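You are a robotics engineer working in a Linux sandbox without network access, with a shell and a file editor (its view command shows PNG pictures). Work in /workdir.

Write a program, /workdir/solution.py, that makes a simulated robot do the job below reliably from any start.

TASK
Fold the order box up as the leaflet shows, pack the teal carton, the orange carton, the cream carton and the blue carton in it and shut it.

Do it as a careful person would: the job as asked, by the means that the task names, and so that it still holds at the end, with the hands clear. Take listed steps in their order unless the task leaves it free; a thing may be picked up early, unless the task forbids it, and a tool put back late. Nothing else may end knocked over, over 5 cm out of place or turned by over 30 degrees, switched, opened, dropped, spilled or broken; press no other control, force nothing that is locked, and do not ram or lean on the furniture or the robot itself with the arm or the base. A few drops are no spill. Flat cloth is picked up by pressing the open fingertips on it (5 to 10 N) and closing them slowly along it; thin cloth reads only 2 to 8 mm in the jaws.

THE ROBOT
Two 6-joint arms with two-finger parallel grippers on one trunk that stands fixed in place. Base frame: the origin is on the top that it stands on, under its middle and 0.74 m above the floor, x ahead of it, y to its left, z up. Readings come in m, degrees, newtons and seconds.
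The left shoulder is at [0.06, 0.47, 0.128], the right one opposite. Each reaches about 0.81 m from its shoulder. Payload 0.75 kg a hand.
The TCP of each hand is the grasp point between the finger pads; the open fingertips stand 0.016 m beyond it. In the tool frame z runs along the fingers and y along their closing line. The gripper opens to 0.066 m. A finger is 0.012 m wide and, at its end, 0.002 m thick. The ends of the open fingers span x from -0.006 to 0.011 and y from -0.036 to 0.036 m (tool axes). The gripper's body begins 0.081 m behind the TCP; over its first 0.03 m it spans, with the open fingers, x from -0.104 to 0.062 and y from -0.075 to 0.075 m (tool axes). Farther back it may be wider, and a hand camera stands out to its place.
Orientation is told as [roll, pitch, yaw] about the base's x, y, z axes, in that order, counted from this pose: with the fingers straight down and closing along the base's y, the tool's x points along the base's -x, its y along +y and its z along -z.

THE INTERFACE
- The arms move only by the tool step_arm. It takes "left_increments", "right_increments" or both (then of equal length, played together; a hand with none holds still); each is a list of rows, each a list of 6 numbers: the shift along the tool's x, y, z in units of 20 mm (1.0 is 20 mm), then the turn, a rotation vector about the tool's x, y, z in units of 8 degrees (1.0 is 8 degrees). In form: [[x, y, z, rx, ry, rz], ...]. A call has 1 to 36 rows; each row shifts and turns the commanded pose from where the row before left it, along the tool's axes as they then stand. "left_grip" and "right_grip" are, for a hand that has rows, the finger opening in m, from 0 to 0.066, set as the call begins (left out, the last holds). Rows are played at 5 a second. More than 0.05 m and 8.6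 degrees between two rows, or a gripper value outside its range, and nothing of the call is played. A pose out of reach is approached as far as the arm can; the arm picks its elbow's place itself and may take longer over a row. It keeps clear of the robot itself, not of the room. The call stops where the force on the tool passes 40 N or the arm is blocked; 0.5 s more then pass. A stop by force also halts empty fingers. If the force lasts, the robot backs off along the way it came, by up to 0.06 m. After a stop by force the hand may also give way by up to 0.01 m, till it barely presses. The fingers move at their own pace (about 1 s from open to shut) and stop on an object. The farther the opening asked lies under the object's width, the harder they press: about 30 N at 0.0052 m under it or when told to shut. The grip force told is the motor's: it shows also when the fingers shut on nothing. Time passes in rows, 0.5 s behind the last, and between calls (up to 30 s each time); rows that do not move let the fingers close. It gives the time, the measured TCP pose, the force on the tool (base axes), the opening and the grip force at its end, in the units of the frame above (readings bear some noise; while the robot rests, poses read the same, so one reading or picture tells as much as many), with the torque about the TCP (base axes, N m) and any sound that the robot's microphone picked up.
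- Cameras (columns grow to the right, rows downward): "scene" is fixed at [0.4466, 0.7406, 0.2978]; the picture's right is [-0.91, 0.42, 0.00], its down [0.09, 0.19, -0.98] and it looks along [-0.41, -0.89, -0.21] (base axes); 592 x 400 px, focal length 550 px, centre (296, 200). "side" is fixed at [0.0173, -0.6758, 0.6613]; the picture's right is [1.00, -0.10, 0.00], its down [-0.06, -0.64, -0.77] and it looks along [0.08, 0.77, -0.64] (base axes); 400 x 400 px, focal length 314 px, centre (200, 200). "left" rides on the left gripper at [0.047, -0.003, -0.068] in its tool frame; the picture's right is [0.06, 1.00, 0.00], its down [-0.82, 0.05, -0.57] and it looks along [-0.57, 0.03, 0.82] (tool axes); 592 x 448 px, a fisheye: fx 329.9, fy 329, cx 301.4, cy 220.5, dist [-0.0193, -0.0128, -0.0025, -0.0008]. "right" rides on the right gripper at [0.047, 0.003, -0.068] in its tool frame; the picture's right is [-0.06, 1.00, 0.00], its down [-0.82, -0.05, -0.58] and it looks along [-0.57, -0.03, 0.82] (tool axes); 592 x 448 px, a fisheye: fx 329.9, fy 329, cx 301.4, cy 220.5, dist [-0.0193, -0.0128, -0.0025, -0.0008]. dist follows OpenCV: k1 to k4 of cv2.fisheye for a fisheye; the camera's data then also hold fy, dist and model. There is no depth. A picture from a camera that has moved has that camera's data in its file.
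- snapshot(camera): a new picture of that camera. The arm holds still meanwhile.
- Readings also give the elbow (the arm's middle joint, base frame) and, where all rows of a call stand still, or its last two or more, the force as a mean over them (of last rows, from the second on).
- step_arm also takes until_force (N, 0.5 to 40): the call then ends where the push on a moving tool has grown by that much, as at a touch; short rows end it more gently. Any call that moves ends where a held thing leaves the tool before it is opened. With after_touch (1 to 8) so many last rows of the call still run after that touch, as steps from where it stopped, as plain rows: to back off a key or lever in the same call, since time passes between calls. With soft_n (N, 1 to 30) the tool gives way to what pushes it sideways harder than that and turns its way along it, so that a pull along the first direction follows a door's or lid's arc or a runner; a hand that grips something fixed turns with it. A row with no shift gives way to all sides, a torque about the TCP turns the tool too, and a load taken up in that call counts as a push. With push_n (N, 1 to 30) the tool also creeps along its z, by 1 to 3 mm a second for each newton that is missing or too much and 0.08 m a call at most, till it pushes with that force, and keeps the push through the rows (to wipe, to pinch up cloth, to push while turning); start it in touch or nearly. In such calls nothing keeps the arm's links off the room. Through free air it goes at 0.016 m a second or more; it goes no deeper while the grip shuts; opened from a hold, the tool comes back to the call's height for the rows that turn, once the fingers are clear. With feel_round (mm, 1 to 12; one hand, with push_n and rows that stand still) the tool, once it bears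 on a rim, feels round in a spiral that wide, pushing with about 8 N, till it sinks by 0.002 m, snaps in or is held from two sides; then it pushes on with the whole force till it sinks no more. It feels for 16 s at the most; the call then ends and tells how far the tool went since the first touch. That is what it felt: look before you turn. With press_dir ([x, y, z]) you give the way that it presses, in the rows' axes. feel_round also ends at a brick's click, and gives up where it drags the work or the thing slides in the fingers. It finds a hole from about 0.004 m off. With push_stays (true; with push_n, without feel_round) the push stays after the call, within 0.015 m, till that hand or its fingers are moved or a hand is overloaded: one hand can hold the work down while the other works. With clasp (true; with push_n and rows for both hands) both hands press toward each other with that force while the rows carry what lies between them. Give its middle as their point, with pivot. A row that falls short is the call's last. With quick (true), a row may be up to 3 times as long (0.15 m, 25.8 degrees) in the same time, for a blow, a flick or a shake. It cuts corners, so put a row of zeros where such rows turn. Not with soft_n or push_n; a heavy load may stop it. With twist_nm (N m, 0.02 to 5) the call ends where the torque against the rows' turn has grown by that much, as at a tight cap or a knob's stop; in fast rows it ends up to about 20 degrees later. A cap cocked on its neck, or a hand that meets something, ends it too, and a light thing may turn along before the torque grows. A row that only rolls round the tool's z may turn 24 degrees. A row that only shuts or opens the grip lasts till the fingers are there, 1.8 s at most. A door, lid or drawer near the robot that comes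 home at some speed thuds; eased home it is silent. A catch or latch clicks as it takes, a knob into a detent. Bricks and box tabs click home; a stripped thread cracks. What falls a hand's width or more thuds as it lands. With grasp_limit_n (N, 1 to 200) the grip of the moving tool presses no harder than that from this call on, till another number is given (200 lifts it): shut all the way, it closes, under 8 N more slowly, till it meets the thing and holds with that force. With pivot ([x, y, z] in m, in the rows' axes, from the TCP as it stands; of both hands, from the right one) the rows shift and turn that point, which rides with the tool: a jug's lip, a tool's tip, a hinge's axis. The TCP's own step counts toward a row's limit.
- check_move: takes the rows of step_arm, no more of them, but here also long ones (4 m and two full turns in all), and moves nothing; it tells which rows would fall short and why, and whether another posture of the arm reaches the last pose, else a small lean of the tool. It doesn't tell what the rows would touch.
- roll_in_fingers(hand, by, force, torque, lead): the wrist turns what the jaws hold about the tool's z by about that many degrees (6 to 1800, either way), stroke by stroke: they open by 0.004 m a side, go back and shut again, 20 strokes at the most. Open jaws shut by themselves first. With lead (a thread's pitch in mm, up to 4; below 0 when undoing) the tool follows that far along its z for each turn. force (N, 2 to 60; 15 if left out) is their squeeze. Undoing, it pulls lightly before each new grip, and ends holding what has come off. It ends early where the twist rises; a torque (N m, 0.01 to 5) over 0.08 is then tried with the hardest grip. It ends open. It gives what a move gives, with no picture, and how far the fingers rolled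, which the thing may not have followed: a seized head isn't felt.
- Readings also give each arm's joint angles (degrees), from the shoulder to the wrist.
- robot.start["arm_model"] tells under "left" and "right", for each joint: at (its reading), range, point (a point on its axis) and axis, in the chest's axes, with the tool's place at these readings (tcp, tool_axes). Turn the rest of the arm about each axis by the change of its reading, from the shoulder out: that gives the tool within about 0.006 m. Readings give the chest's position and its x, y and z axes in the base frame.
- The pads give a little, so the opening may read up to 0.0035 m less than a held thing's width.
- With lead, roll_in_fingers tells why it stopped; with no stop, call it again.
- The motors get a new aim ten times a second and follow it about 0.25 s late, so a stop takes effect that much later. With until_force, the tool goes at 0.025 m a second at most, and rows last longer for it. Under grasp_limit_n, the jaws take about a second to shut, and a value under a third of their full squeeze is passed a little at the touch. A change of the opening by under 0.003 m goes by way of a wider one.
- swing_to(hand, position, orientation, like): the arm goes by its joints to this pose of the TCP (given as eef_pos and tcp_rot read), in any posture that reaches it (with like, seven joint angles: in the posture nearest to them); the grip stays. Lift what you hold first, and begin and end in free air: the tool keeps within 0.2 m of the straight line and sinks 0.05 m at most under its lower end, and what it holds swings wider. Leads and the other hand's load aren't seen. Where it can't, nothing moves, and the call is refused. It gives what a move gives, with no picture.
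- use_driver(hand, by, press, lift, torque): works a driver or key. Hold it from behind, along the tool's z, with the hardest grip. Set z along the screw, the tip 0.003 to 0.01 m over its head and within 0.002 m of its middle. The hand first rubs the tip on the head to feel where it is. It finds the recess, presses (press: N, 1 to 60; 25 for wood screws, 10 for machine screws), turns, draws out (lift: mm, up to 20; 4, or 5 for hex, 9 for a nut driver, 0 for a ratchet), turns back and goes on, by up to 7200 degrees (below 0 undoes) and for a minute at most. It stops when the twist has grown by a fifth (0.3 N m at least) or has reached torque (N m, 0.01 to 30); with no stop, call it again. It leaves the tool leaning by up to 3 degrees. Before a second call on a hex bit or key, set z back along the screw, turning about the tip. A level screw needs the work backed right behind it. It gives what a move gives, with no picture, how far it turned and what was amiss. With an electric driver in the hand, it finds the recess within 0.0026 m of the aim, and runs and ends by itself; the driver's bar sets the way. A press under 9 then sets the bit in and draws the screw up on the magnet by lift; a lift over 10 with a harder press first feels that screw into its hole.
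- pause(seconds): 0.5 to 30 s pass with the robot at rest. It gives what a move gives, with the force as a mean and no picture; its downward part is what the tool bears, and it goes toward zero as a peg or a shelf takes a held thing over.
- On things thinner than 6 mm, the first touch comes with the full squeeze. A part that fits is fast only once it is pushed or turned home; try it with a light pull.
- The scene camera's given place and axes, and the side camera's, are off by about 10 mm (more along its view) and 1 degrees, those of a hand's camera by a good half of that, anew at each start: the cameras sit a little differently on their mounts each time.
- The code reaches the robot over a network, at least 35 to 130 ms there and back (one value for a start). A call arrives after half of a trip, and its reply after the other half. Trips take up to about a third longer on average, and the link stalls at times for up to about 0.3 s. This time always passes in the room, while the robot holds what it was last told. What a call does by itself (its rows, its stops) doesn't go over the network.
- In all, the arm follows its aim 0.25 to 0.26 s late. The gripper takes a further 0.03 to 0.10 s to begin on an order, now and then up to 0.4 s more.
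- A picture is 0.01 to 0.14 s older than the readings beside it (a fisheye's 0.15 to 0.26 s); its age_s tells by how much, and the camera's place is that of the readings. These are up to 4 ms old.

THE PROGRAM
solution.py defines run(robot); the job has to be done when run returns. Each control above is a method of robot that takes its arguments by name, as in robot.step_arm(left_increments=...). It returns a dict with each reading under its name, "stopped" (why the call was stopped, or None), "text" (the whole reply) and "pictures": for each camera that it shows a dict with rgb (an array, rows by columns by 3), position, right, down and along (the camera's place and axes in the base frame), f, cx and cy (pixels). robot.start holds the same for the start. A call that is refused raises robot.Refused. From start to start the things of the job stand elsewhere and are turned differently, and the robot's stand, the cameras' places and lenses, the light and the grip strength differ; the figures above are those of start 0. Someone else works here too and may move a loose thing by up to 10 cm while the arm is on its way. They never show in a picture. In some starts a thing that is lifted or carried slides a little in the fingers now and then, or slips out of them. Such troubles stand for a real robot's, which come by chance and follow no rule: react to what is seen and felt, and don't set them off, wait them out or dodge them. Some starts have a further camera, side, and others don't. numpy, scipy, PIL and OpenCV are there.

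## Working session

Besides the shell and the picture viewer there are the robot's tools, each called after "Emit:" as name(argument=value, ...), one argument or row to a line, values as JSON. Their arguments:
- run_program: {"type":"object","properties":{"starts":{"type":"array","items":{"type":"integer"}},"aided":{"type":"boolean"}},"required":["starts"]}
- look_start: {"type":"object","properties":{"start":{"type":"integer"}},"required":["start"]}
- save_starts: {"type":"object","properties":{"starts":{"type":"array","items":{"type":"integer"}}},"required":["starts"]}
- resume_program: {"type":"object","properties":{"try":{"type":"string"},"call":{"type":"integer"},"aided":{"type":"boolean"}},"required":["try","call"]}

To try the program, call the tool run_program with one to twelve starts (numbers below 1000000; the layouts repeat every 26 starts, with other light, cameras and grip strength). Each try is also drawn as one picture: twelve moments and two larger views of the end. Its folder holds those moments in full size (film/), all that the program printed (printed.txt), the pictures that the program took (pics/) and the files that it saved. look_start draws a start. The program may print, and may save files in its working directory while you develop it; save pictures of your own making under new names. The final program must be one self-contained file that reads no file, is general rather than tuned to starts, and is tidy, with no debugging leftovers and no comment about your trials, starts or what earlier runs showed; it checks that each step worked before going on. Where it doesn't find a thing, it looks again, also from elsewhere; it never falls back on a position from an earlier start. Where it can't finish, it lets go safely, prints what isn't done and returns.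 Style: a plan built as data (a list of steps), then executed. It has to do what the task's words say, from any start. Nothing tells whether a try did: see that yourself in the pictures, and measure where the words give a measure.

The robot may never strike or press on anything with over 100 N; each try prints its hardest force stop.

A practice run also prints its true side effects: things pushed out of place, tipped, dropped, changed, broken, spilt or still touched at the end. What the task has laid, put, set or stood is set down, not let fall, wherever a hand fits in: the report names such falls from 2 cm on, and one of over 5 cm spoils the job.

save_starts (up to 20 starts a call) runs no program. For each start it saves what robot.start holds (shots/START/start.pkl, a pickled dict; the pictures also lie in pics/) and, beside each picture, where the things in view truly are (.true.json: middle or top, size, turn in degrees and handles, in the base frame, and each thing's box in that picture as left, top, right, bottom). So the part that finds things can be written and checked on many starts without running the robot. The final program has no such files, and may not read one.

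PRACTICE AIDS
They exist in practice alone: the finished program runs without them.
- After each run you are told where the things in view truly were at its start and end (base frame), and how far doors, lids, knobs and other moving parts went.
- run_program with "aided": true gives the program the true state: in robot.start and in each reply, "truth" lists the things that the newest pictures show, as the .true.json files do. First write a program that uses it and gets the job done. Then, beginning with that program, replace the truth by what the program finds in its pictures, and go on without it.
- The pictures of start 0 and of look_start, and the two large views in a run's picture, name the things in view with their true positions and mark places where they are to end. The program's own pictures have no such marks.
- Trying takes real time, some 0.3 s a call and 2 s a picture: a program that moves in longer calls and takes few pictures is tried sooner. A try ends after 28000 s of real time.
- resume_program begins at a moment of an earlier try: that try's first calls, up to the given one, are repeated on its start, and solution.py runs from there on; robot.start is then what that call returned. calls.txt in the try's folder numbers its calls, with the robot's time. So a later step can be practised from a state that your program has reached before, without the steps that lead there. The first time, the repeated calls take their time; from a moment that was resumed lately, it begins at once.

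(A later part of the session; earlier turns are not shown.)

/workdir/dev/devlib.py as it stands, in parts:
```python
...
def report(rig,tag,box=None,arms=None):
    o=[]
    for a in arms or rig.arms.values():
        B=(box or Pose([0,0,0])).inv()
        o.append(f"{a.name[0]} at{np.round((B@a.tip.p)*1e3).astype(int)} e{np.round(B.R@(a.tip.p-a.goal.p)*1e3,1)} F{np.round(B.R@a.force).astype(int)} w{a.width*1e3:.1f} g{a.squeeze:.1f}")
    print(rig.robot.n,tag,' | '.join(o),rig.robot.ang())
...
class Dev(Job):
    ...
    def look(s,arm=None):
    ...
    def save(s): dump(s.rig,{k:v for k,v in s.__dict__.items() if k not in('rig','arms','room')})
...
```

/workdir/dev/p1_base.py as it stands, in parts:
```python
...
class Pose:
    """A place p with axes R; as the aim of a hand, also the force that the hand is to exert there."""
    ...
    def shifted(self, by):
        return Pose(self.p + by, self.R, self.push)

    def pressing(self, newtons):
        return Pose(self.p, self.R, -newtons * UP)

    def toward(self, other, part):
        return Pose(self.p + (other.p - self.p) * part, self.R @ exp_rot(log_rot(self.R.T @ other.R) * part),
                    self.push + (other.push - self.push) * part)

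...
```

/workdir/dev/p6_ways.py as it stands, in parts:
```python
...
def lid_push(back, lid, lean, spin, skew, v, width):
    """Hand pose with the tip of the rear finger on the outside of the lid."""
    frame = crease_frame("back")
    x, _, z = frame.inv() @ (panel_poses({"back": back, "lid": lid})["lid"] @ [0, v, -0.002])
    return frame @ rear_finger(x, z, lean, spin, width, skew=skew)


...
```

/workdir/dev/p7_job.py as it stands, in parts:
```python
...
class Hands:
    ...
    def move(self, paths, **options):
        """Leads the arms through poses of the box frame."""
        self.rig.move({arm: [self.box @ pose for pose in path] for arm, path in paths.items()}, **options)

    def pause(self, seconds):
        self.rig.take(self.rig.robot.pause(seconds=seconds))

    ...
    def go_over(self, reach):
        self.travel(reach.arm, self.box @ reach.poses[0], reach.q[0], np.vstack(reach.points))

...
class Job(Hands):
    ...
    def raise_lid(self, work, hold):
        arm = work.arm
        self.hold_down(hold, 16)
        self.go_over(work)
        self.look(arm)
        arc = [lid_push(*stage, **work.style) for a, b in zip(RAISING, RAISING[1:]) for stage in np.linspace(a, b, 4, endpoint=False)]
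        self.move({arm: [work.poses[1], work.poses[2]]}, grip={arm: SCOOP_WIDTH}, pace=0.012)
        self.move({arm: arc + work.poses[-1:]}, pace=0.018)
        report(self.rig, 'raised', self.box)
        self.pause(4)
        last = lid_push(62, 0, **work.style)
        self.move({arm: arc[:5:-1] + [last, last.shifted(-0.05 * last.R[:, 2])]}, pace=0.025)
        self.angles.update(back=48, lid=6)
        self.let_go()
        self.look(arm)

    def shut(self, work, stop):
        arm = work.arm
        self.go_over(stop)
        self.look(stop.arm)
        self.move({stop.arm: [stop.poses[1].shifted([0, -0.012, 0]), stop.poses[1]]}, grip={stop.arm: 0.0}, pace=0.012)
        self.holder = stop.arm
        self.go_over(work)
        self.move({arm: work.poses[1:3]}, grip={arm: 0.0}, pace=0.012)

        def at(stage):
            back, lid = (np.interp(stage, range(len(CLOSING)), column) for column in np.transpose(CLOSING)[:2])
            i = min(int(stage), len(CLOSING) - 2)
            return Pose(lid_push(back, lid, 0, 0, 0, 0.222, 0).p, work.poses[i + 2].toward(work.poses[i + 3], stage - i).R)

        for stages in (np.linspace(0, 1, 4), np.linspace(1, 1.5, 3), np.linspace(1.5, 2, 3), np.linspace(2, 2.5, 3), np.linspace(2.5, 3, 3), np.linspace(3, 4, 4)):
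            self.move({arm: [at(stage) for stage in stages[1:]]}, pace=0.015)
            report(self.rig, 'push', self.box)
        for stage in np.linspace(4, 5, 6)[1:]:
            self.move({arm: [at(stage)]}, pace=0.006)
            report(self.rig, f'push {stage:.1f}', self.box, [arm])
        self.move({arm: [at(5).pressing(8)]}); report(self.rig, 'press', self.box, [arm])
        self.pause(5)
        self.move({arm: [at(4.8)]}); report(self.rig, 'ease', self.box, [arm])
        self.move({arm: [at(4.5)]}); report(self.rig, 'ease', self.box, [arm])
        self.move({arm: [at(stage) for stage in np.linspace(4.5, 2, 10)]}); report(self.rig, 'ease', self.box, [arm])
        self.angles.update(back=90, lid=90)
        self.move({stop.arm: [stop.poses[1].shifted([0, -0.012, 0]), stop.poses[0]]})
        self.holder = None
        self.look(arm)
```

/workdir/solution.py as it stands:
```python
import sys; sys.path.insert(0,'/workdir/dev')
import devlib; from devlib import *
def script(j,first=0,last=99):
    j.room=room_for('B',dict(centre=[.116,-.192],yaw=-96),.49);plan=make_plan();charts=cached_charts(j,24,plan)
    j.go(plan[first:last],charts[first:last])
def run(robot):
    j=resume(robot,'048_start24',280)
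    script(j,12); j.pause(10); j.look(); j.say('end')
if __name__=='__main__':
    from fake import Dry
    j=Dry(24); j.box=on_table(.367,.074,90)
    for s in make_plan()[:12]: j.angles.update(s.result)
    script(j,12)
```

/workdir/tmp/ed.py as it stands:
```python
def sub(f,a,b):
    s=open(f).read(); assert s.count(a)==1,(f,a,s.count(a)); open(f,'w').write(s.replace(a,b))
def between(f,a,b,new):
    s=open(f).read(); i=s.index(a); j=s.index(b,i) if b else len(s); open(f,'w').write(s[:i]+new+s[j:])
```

View /workdir/tmp/a.png

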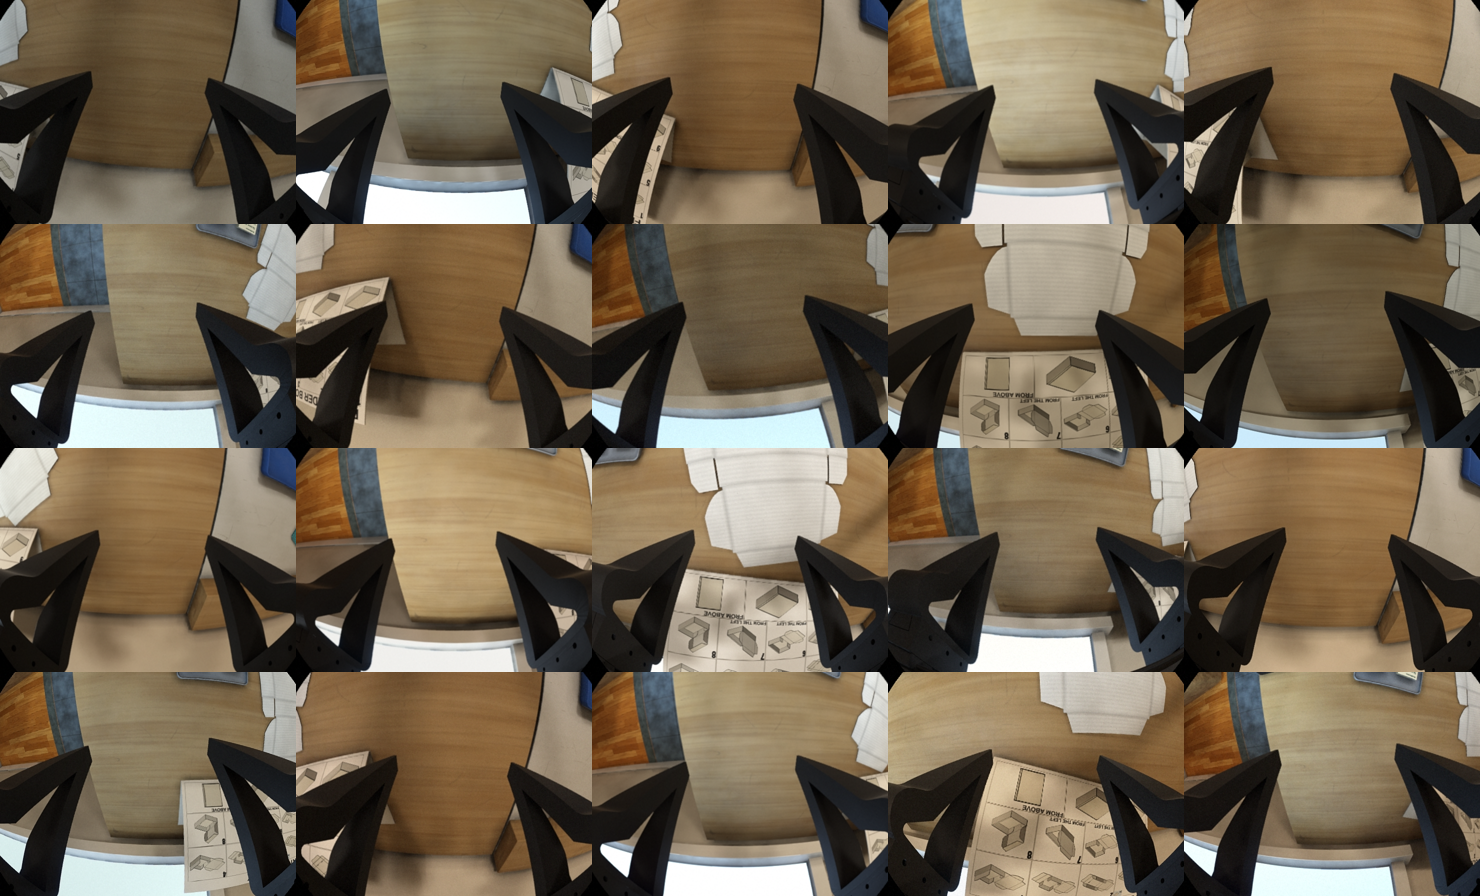

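```bash
cd /workdir; ls runs/00[3-7]*/pics/*.png | wc -l; python3 - <<'EOF'
from PIL import Image, ImageDraw
import glob
fs=[f for f in sorted(glob.glob('/workdir/runs/00[3-7]*/pics/*.png')) if '000_' not in f][:48]
M=Image.new('RGB',(185*8,140*6))
for i,f in enumerate(fs):
    im=Image.open(f).convert('RGB').resize((185,140));ImageDraw.Draw(im).text((2,2),f[14:17]+f.split('/')[-1],fill='red');M.paste(im,(185*(i%8),140*(i//8)))
M.save('tmp/a.png')
EOF
```

```text
91
```

View /workdir/tmp/a.png

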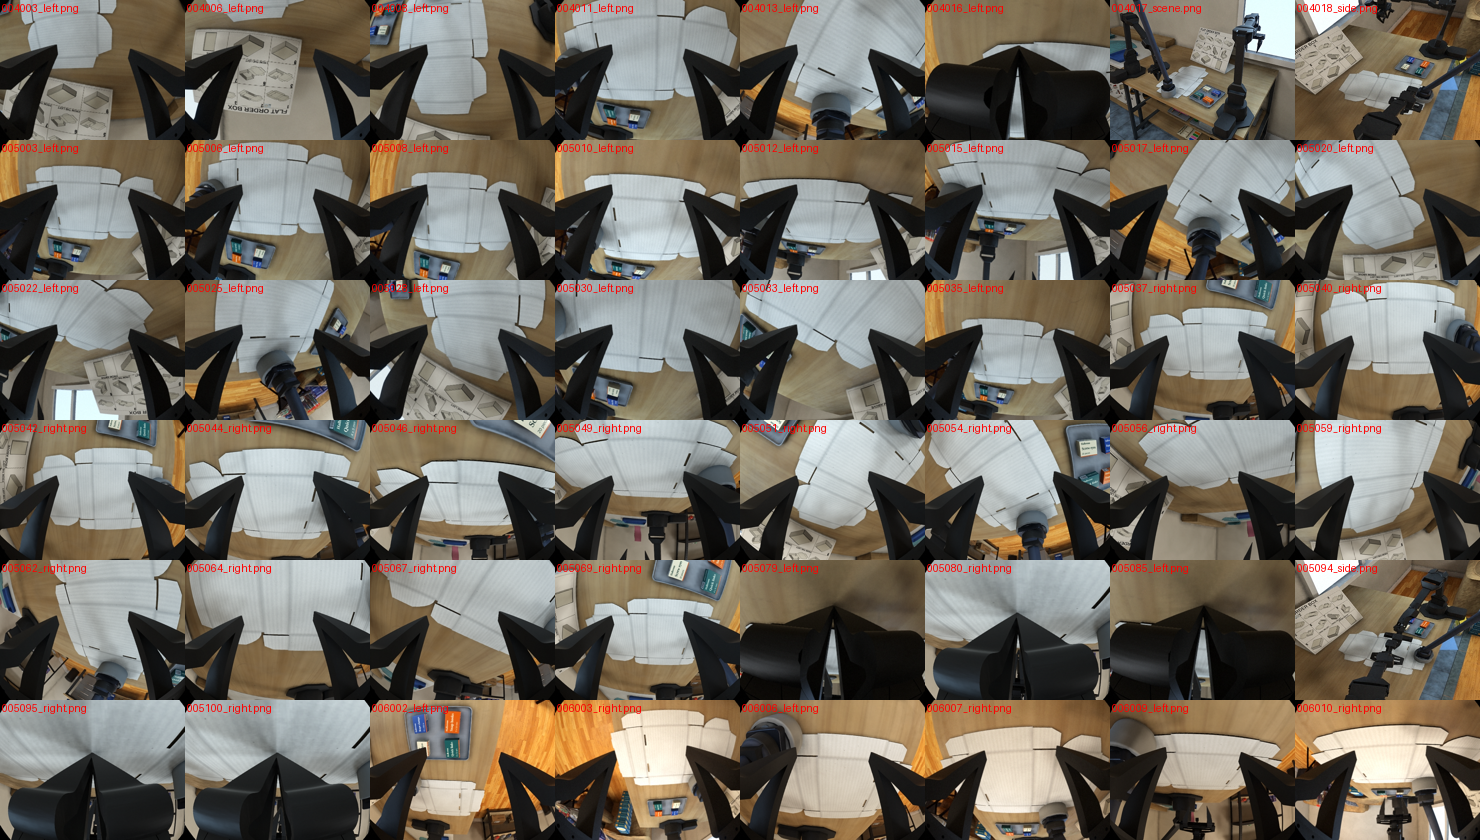

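```bash
cd /workdir; python3 - <<'EOF'
from PIL import Image
import glob
a=Image.open('runs/004_start2/pics/003_left.png').rotate(180).crop((200,0,592,220)).resize((784,440),Image.LANCZOS)
b=Image.open('runs/004_start2/pics/006_left.png').rotate(180).crop((200,60,592,360)).resize((784,600),Image.LANCZOS)
c=Image.open('shots/18/pics/000_left.png').rotate(180).crop((100,0,592,260)).resize((784,414),Image.LANCZOS)
d=Image.open('shots/22/pics/000_left.png').rotate(180).crop((50,0,450,330)).resize((727,600),Image.LANCZOS)
M=Image.new('RGB',(1568,1040));M.paste(a,(0,600));M.paste(b,(0,0));M.paste(d,(784,0));M.paste(c,(784,600));M.save('tmp/a.png')
EOF
```

```text
(no output)
```

View /workdir/tmp/a.png

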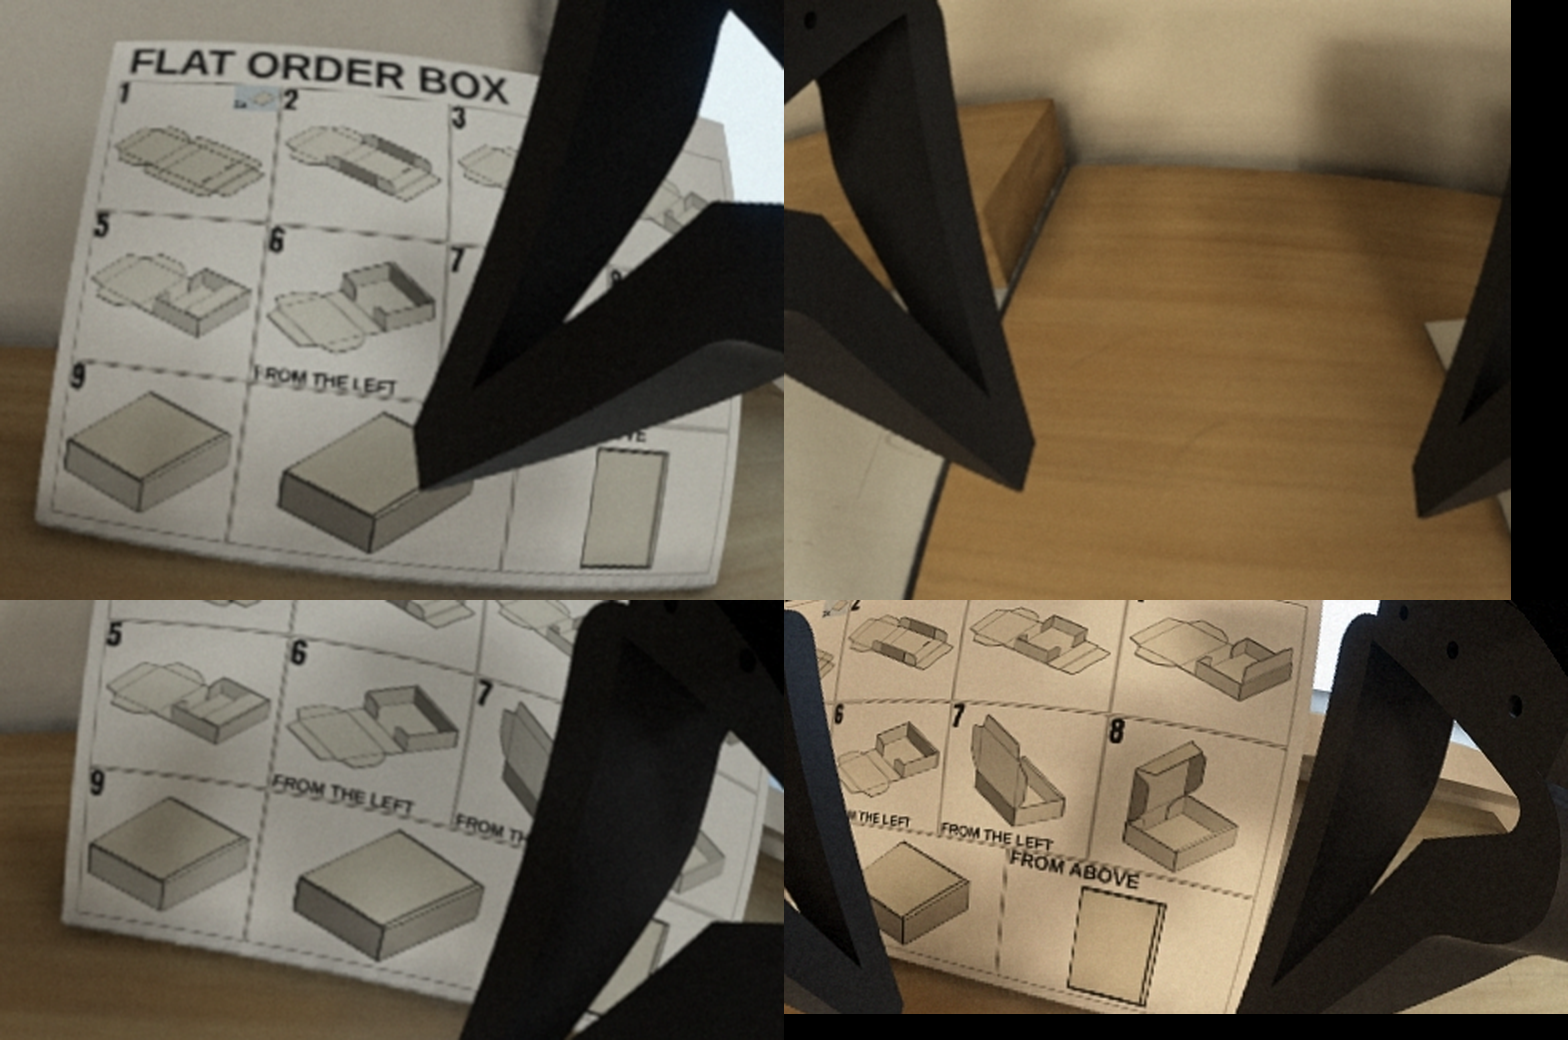

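```bash
cd /workdir; python3 - <<'EOF'
import sys; sys.path.insert(0,'tmp')
from ed import *
f='dev/p7_job.py'
between(f,'    def shut(',None,'''    def shut(self, work, stop):
        arm = work.arm
        self.go_over(stop)
        self.look(stop.arm)
        self.move({stop.arm: [stop.poses[1].shifted([0, -0.012, 0]), stop.poses[1]]}, grip={stop.arm: 0.0}, pace=0.012)
        self.holder = stop.arm
        self.go_over(work)
        self.move({arm: work.poses[1:3]}, grip={arm: 0.0}, pace=0.012)

        def at(stage):
            back, lid = (np.interp(stage, range(len(CLOSING)), column) for column in np.transpose(CLOSING)[:2])
            i = min(int(stage), len(CLOSING) - 2)
            v = np.interp(lid, [0, 50, 76, 90], [0.222, 0.165, 0.165, 0.19])
            return Pose(lid_push(back, lid, 0, 0, 0, v, 0).p, work.poses[i + 2].toward(work.poses[i + 3], stage - i).R)

        def lid(angle, newtons):
            return at(4 + (angle - 65) / 25).pressing(newtons)

        def tuck(v, z, push=0):
            return Pose([0, v, z], stop.poses[1].R, [0, push, 0])

        for stages in (np.linspace(0, 2, 7), np.linspace(2, 3, 5), np.linspace(3, 4, 4)):
            self.move({arm: [at(stage) for stage in stages[1:]]}, pace=0.015)
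            report(self.rig, 'push', self.box)
        self.move({arm: [lid(66, 4)], stop.arm: [tuck(-0.092, 0.04), tuck(-0.092, 0.072)]})
        report(self.rig, 'ready', self.box)
        for angle, v, z in ((68, -0.07, 0.072), (68, -0.055, 0.072), (72, -0.055, 0.064), (76, -0.056, 0.056), (79, -0.08, 0.058)):
            self.move({arm: [lid(angle, 5)], stop.arm: [tuck(v, z, 4 * (v > -0.06))]}, pace=0.006)
            report(self.rig, f'tuck {angle}', self.box)
        for angle, newtons in ((85, 7), (90, 9), (90, 14)):
            self.move({arm: [lid(angle, newtons)]}, pace=0.006)
            report(self.rig, f'push {angle}', self.box, [arm])
        self.pause(5)
        self.move({arm: [lid(90, 0).shifted(UP * 0.008)]}); report(self.rig, 'ease', self.box, [arm])
        self.move({arm: [lid(90, 0).shifted([0, 0.04, 0.07])], stop.arm: [tuck(-0.1, 0.08)]}); report(self.rig, 'ease', self.box, [arm])
        self.angles.update(back=90, lid=90)
        self.holder = None
        self.look(arm)
''')
sub(f,"        last = lid_push(62, 0, **work.style)\n","        last = lid_push(62, 0, **work.style)\n        self.move({arm: arc[:2:-1] + [arc[3].shifted([0, 0.047, 0]), arc[3].shifted([0, 0.05, 0.04])]}, pace=0.025) # HOOK\n        if 0:")
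EOF
grep -n "HOOK" -A3 dev/p7_job.py; time OMP_NUM_THREADS=1 python3 solution.py 2>&1 | tail -6
```

```text
388:        self.move({arm: arc[:2:-1] + [arc[3].shifted([0, 0.047, 0]), arc[3].shifted([0, 0.05, 0.04])]}, pace=0.025) # HOOK
389-        if 0:        self.move({arm: arc[:5:-1] + [last, last.shifted(-0.05 * last.R[:, 2])]}, pace=0.025)
390-        self.angles.update(back=48, lid=6)
391-        self.let_go()
   shift [367.  74.] 90 -> [340.  80.] 120 3
   use room 20 l c0 [ 40 -68  25] z[ 0.  0. -1.] x[ 1. -0.  0.] q5 64
   use room 7 r c2 [  7 252  27] z[ 0.2 -0.6 -0.8] x[ 0.9  0.3 -0. ] q5 27 || l c7 [  0 -30   3] z[ 0.   0.3 -1. ] x[-0.   1.   0.3] q5 70
## 15 raise the lid t=37 cpu=3
   use room 14 r c0 [  0 229  74] z[ 0.  -0.8 -0.6] x[ 1.  0. -0.] q5 48 || l c0 [  0 -77  36] z[ 0.   0.7 -0.7] x[-0.  -0.7 -0.7] q5 95
## 33 shut the lid t=71 cpu=4
real	0m3.940s
user	0m3.491s
sys	0m0.266s
```

Emit:
resume_program(
  try="048_start24",
  call=280,
  aided=true,
)

```text
start 24: the program ran to its end; ended at 639 s after 42 calls; force stops 0; side effects: order lid is still touched; picture: runs/051_start24/film.png
truly, at the start (base frame, m): order box middle [0.165, 0.116, 0.002], turned -100.0 degrees; teal carton middle [0.073, -0.147, 0.014], turned -93.0 degrees; order box inside top [0.167, 0.116, 0.003], turned -100.0 degrees; orange carton middle [0.064, -0.226, 0.013], turned -99.0 degrees; cream carton middle [0.165, -0.157, 0.013], turned -99.0 degrees; blue carton middle [0.156, -0.237, 0.014], turned -93.0 degrees; order box left back ear middle [0.28, 0.218, 0.002], turned to 0.0 degrees (shut 90.0, open 0.0); order box left lid wing middle [0.37, 0.191, 0.002], turned to 0.0 degrees (shut 90.0, open 0.0); order box left side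 middle [0.186, 0.235, 0.002], turned to 0.0 degrees (shut 90.0, open 0.0); order box left front ear middle [0.09, 0.252, 0.002], turned to -0.0 degrees (shut 90.0, open 0.0); order box lid middle [0.348, 0.084, 0.002], turned to 0.0 degrees (shut 90.0, open 0.0); order box back wall middle [0.259, 0.099, 0.002], turned to -0.0 degrees (shut 90.0, open 0.0)
truly, at the end (base frame, m): order box middle [0.374, 0.095, 0.002], turned 118.0 degrees; teal carton middle [0.073, -0.147, 0.014], turned -93.0 degrees; order box inside top [0.372, 0.094, 0.003], turned 118.0 degrees; orange carton middle [0.064, -0.226, 0.013], turned -99.0 degrees; cream carton middle [0.165, -0.157, 0.013], turned -99.0 degrees; blue carton middle [0.156, -0.237, 0.014], turned -93.0 degrees; order box lid middle [0.305, 0.059, 0.103], turned to 56.6 degrees (shut 90.0, open 0.0); order box wall top middle [0.434, 0.128, 0.05], turned to 80.8 degrees (shut 90.0, open 0.0); order box lid flap middle [0.339, 0.077, 0.155], turned to 100.6 degrees (shut 90.0, open 0.0); order box inner wall middle [0.431, 0.126, 0.027], turned to 98.2 degrees (shut 90.0, open 0.0); order box front wall middle [0.437, 0.129, 0.026], turned to 89.5 degrees (shut 90.0, open 0.0); order box left lid wing middle [0.364, -0.015, 0.099], turned to 88.1 degrees (shut 90.0, open 0.0); order box left front ear middle [0.466, 0.068, 0.026], turned to 89.6 degrees (shut 90.0, open 0.0); order box right lid wing middle [0.277, 0.148, 0.099], turned to 89.5 degrees (shut 90.0, open 0.0); order box back wall middle [0.298, 0.055, 0.021], turned to 53.0 degrees (shut 90.0, open 0.0); order box left back ear middle [0.345, 0.001, 0.026], turned to 86.9 degrees (shut 90.0, open 0.0)
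truly, parts that move: order box left back ear turns from 90 (shut) to 0 (open) degrees: 0 at the start, 0 to 90.1 on the way, 86.9 at the end; order box left lid wing turns from 90 (shut) to 0 (open) degrees: 0 at the start, 0 to 88.2 on the way, 88.1 at the end; order box left side turns from 90 (shut) to 0 (open) degrees: 0 at the start, 0 to 89.2 on the way, 89.2 at the end; order box left front ear turns from 90 (shut) to 0 (open) degrees: -0 at the start, -0 to 89.6 on the way, 89.6 at the end; order box lid turns from 90 (shut) to 0 (open) degrees: 0 at the start, -2.4 to 92.8 on the way, 56.6 at the end; order box back wall turns from 90 (shut) to 0 (open) degrees: -0 at the start, -0 to 90.5 on the way, 53 at the end; order box lid flap turns from 90 (shut) to 0 (open) degrees: 100.7 at the start, 81.3 to 121.9 on the way, 100.6 at the end; order box right lid wing turns from 90 (shut) to 0 (open) degrees: 89.6 at the start, 89.5 to 89.6 on the way, 89.5 at the end
3 | r at[ 0 35 66] e[-0.3  4.4 -3.9] F[-7 11  3] w0.0 g25.9 box [0.347, 0.077, 0.002] 119.0 t0 lbe=90 llw=88 ls=89? lfe=90? l=68 bw=90 fw=90 wt=81 iw=98 rbe=90 rs=90? rlw=90? rfe=90 lf=86
309 tuck 68 l at[  1 -50  65] e[ 0.7  5.4 -7. ] F[-16 -11  -1] w0.0 g23.2 | r at[ 0 35 66] e[-0.1  4.4 -3.7] F[-6  8  4] w0.0 g26.3 box [0.347, 0.077, 0.002] 119.0 t0 lbe=90 llw=88 ls=89? lfe=90? l=68 bw=90 fw=90 wt=81 iw=98 rbe=90 rs=90? rlw=90? rfe=90 lf=122
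310 tuck 72 l at[  0 -50  60] e[ 0.3  4.7 -4.1] F[ 4 -2  1] w0.0 g22.9 | r at[-1 35 64] e[-0.6  5.7 -2.8] F[-9 13  5] w0.0 g25.6 box [0.347, 0.077, 0.002] 119.0 t0 lbe=90 llw=88 ls=89? lfe=90? l=71 bw=90 fw=90 wt=81 iw=98 rbe=90 rs=90? rlw=90? rfe=90 lf=120
311 tuck 76 l at[  0 -52  55] e[ 0.2  3.8 -0.6] F[-3 -5  3] w0.0 g22.9 | r at[ 0 34 63] e[ 0.   5.6 -0.8] F[-9 13  6] w0.0 g25.2 box [0.347, 0.077, 0.002] 119.0 t0 lbe=90 llw=88 ls=89? lfe=90? l=72 bw=90 fw=90 wt=81 iw=98 rbe=90 rs=90? rlw=90? rfe=90 lf=118
312 tuck 79 l at[ -1 -83  58] e[-0.7 -2.6 -0.4] F[15  9  0] w0.0 g23.2 | r at[ 0 28 56] e[ 0.2  5.7 -6.7] F[-8 10  2] w0.0 g25.7 box [0.35, 0.079, 0.002] 119.0 t0 lbe=90 llw=88 ls=89? lfe=90? l=83 bw=90 fw=90 wt=81 iw=98 rbe=90 rs=90? rlw=90? rfe=90 lf=101
313 push 85 r at[ 0 18 50] e[-0.4  7.4 -8.3] F[-8 11  3] w0.0 g26.0 box [0.357, 0.083, 0.002] 118.0 t0 lbe=90 llw=88 ls=89? lfe=90? l=92 bw=90 fw=90 wt=81 iw=98 rbe=90 rs=90? rlw=90? rfe=90 lf=100
314 push 90 r at[ 1  7 49] e[ 1.5  6.3 -4.3] F[-4  9  9] w0.0 g25.7 box [0.365, 0.09, 0.001] 119.0 t0 lbe=90 llw=88 ls=89? lfe=90? l=93 bw=90 fw=90 wt=81 iw=98 rbe=90 rs=90? rlw=90? rfe=90 lf=101
315 push 90 r at[ 2  7 49] e[ 2.   5.4 -4.4] F[ 5 -2 17] w0.0 g25.8 box [0.366, 0.09, 0.001] 119.0 t0 lbe=90 llw=88 ls=89? lfe=90? l=93 bw=90 fw=90 wt=81 iw=98 rbe=90 rs=90? rlw=90? rfe=90 lf=102
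317 ease r at[-2  2 56] e[-1.6  1.  -5. ] F[-2  3 -5] w0.0 g25.7 box [0.368, 0.09, 0.002] 119.0 t0 lbe=90 llw=88 ls=89? lfe=90? l=87 bw=90 fw=90 wt=81 iw=98 rbe=90 rs=90? rlw=90? rfe=90 lf=101
318 ease r at[  0  42 117] e[ 0.1  0.8 -5.8] F[ 8 -9  0] w0.0 g26.0 box [0.374, 0.095, 0.002] 118.0 t0 lbe=87 llw=88 ls=89? lfe=90? l=57 bw=54 fw=90 wt=81 iw=98 rbe=90? rs=90? rlw=90 rfe=90 lf=101
## 319 shut the lid box [0.374, 0.095, 0.002] 118.0 t0 lbe=87 llw=88 ls=89? lfe=90? l=57 bw=54 fw=90 wt=81 iw=98 rbe=87 rs=90? rlw=90 rfe=90? lf=101
STATE 319
## 322 end box [0.374, 0.095, 0.002] 118.0 t0 lbe=87 llw=88 ls=89? lfe=90 l=57 bw=53 fw=90 wt=81 iw=98 rbe=87? rs=90? rlw=90 rfe=90? lf=101
```

```bash
cd /workdir; cat > dev/pr.sh <<'EOF'
#!/bin/bash
cat /workdir/runs/$1*/printed.txt | sed -e 's/ lbe=[0-9?]*//; s/ rbe=[0-9?]*//; s/ lfe=[0-9?]*//; s/ rfe=[0-9?]*//; s/ ls=[0-9?]*//; s/ rs=[0-9?]*//; s/ fw=[0-9?]*//; s/ wt=[0-9?]*//; s/ iw=[0-9?]*//' | cut -c1-230
EOF
chmod +x dev/pr.sh; dev/pr.sh 051 | head -13
```

```text
   shift [362.  73.] 90 -> [340.  80.] 120 3
   use room 20 l c0 [ 40 -68  25] z[ 0.  0. -1.] x[ 1. -0.  0.] q5 65
   use room 7 r c2 [  7 252  27] z[ 0.2 -0.6 -0.8] x[ 0.9  0.3 -0. ] q5 27 || l c7 [  0 -30   3] z[ 0.   0.3 -1. ] x[-0.   1.   0.3] q5 71
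294 raised l at[  1 -25   4] e[ 0.6  4.4 -0.5] F[-2  1 19] w0.0 g23.3 | r at[  8   5 173] e[ 0.3  3.3 -0.4] F[-8 12 -2] w55.1 g0.1 box [0.348, 0.076, 0.002] 119.0 t0 llw=88? l=24 bw=90 rlw=90? lf=101
## 298 raise the lid box [0.348, 0.076, 0.002] 119.0 t0 llw=88? l=6 bw=90? rlw=90? lf=82
STATE 298
   use room 14 r c0 [  0 229  74] z[ 0.  -0.8 -0.6] x[ 1.  0. -0.] q5 49 || l c0 [  0 -77  36] z[ 0.   0.5 -0.8] x[-1.  0. -0.] q5 90
304 push l at[  2 -75  30] e[ 1.9  2.3 -5.9] F[-11  -7  -3] w0.0 g23.1 | r at[ -2  76 152] e[-1.8  1.5 -0.1] F[-9  8 -2] w0.0 g26.1 box [0.345, 0.076, 0.007] 119.0 t4 llw=88 l=14 bw=76 rlw=90 lf=82
305 push l at[  2 -75  31] e[ 1.8  2.2 -5.2] F[-9 -7 -1] w0.0 g23.9 | r at[  3  40 101] e[3.1 2.2 5.5] F[-6  9  3] w0.0 g25.9 box [0.347, 0.077, 0.002] 119.0 t0 llw=88 l=33 bw=90 rlw=90 lf=82
306 push l at[  2 -75  31] e[ 1.8  2.2 -5.1] F[-9 -5 -2] w0.0 g22.8 | r at[ 3 32 79] e[2.5 0.6 6.5] F[-7  9  4] w0.0 g25.2 box [0.347, 0.077, 0.002] 119.0 t0 llw=88 l=55 bw=90 rlw=90? lf=82
307 ready l at[  3 -95  65] e[ 2.8 -3.  -7.2] F[ 0  0 -5] w0.0 g23.2 | r at[ 0 35 69] e[ 0.3  3.9 -2. ] F[ 4 -1  6] w0.0 g26.2 box [0.347, 0.077, 0.002] 119.0 t0 llw=88 l=63 bw=90 rlw=90? lf=82
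308 tuck 68 l at[  2 -71  65] e[ 2.2 -1.2 -6.7] F[-17 -10   0] w0.0 g23.3 | r at[ 0 35 66] e[-0.3  4.4 -3.9] F[-7 11  3] w0.0 g25.9 box [0.347, 0.077, 0.002] 119.0 t0 llw=88 l=68 bw=90 rlw=90? lf=86
309 tuck 68 l at[  1 -50  65] e[ 0.7  5.4 -7. ] F[-16 -11  -1] w0.0 g23.2 | r at[ 0 35 66] e[-0.1  4.4 -3.7] F[-6  8  4] w0.0 g26.3 box [0.347, 0.077, 0.002] 119.0 t0 llw=88 l=68 bw=90 rlw=90? lf=122
```

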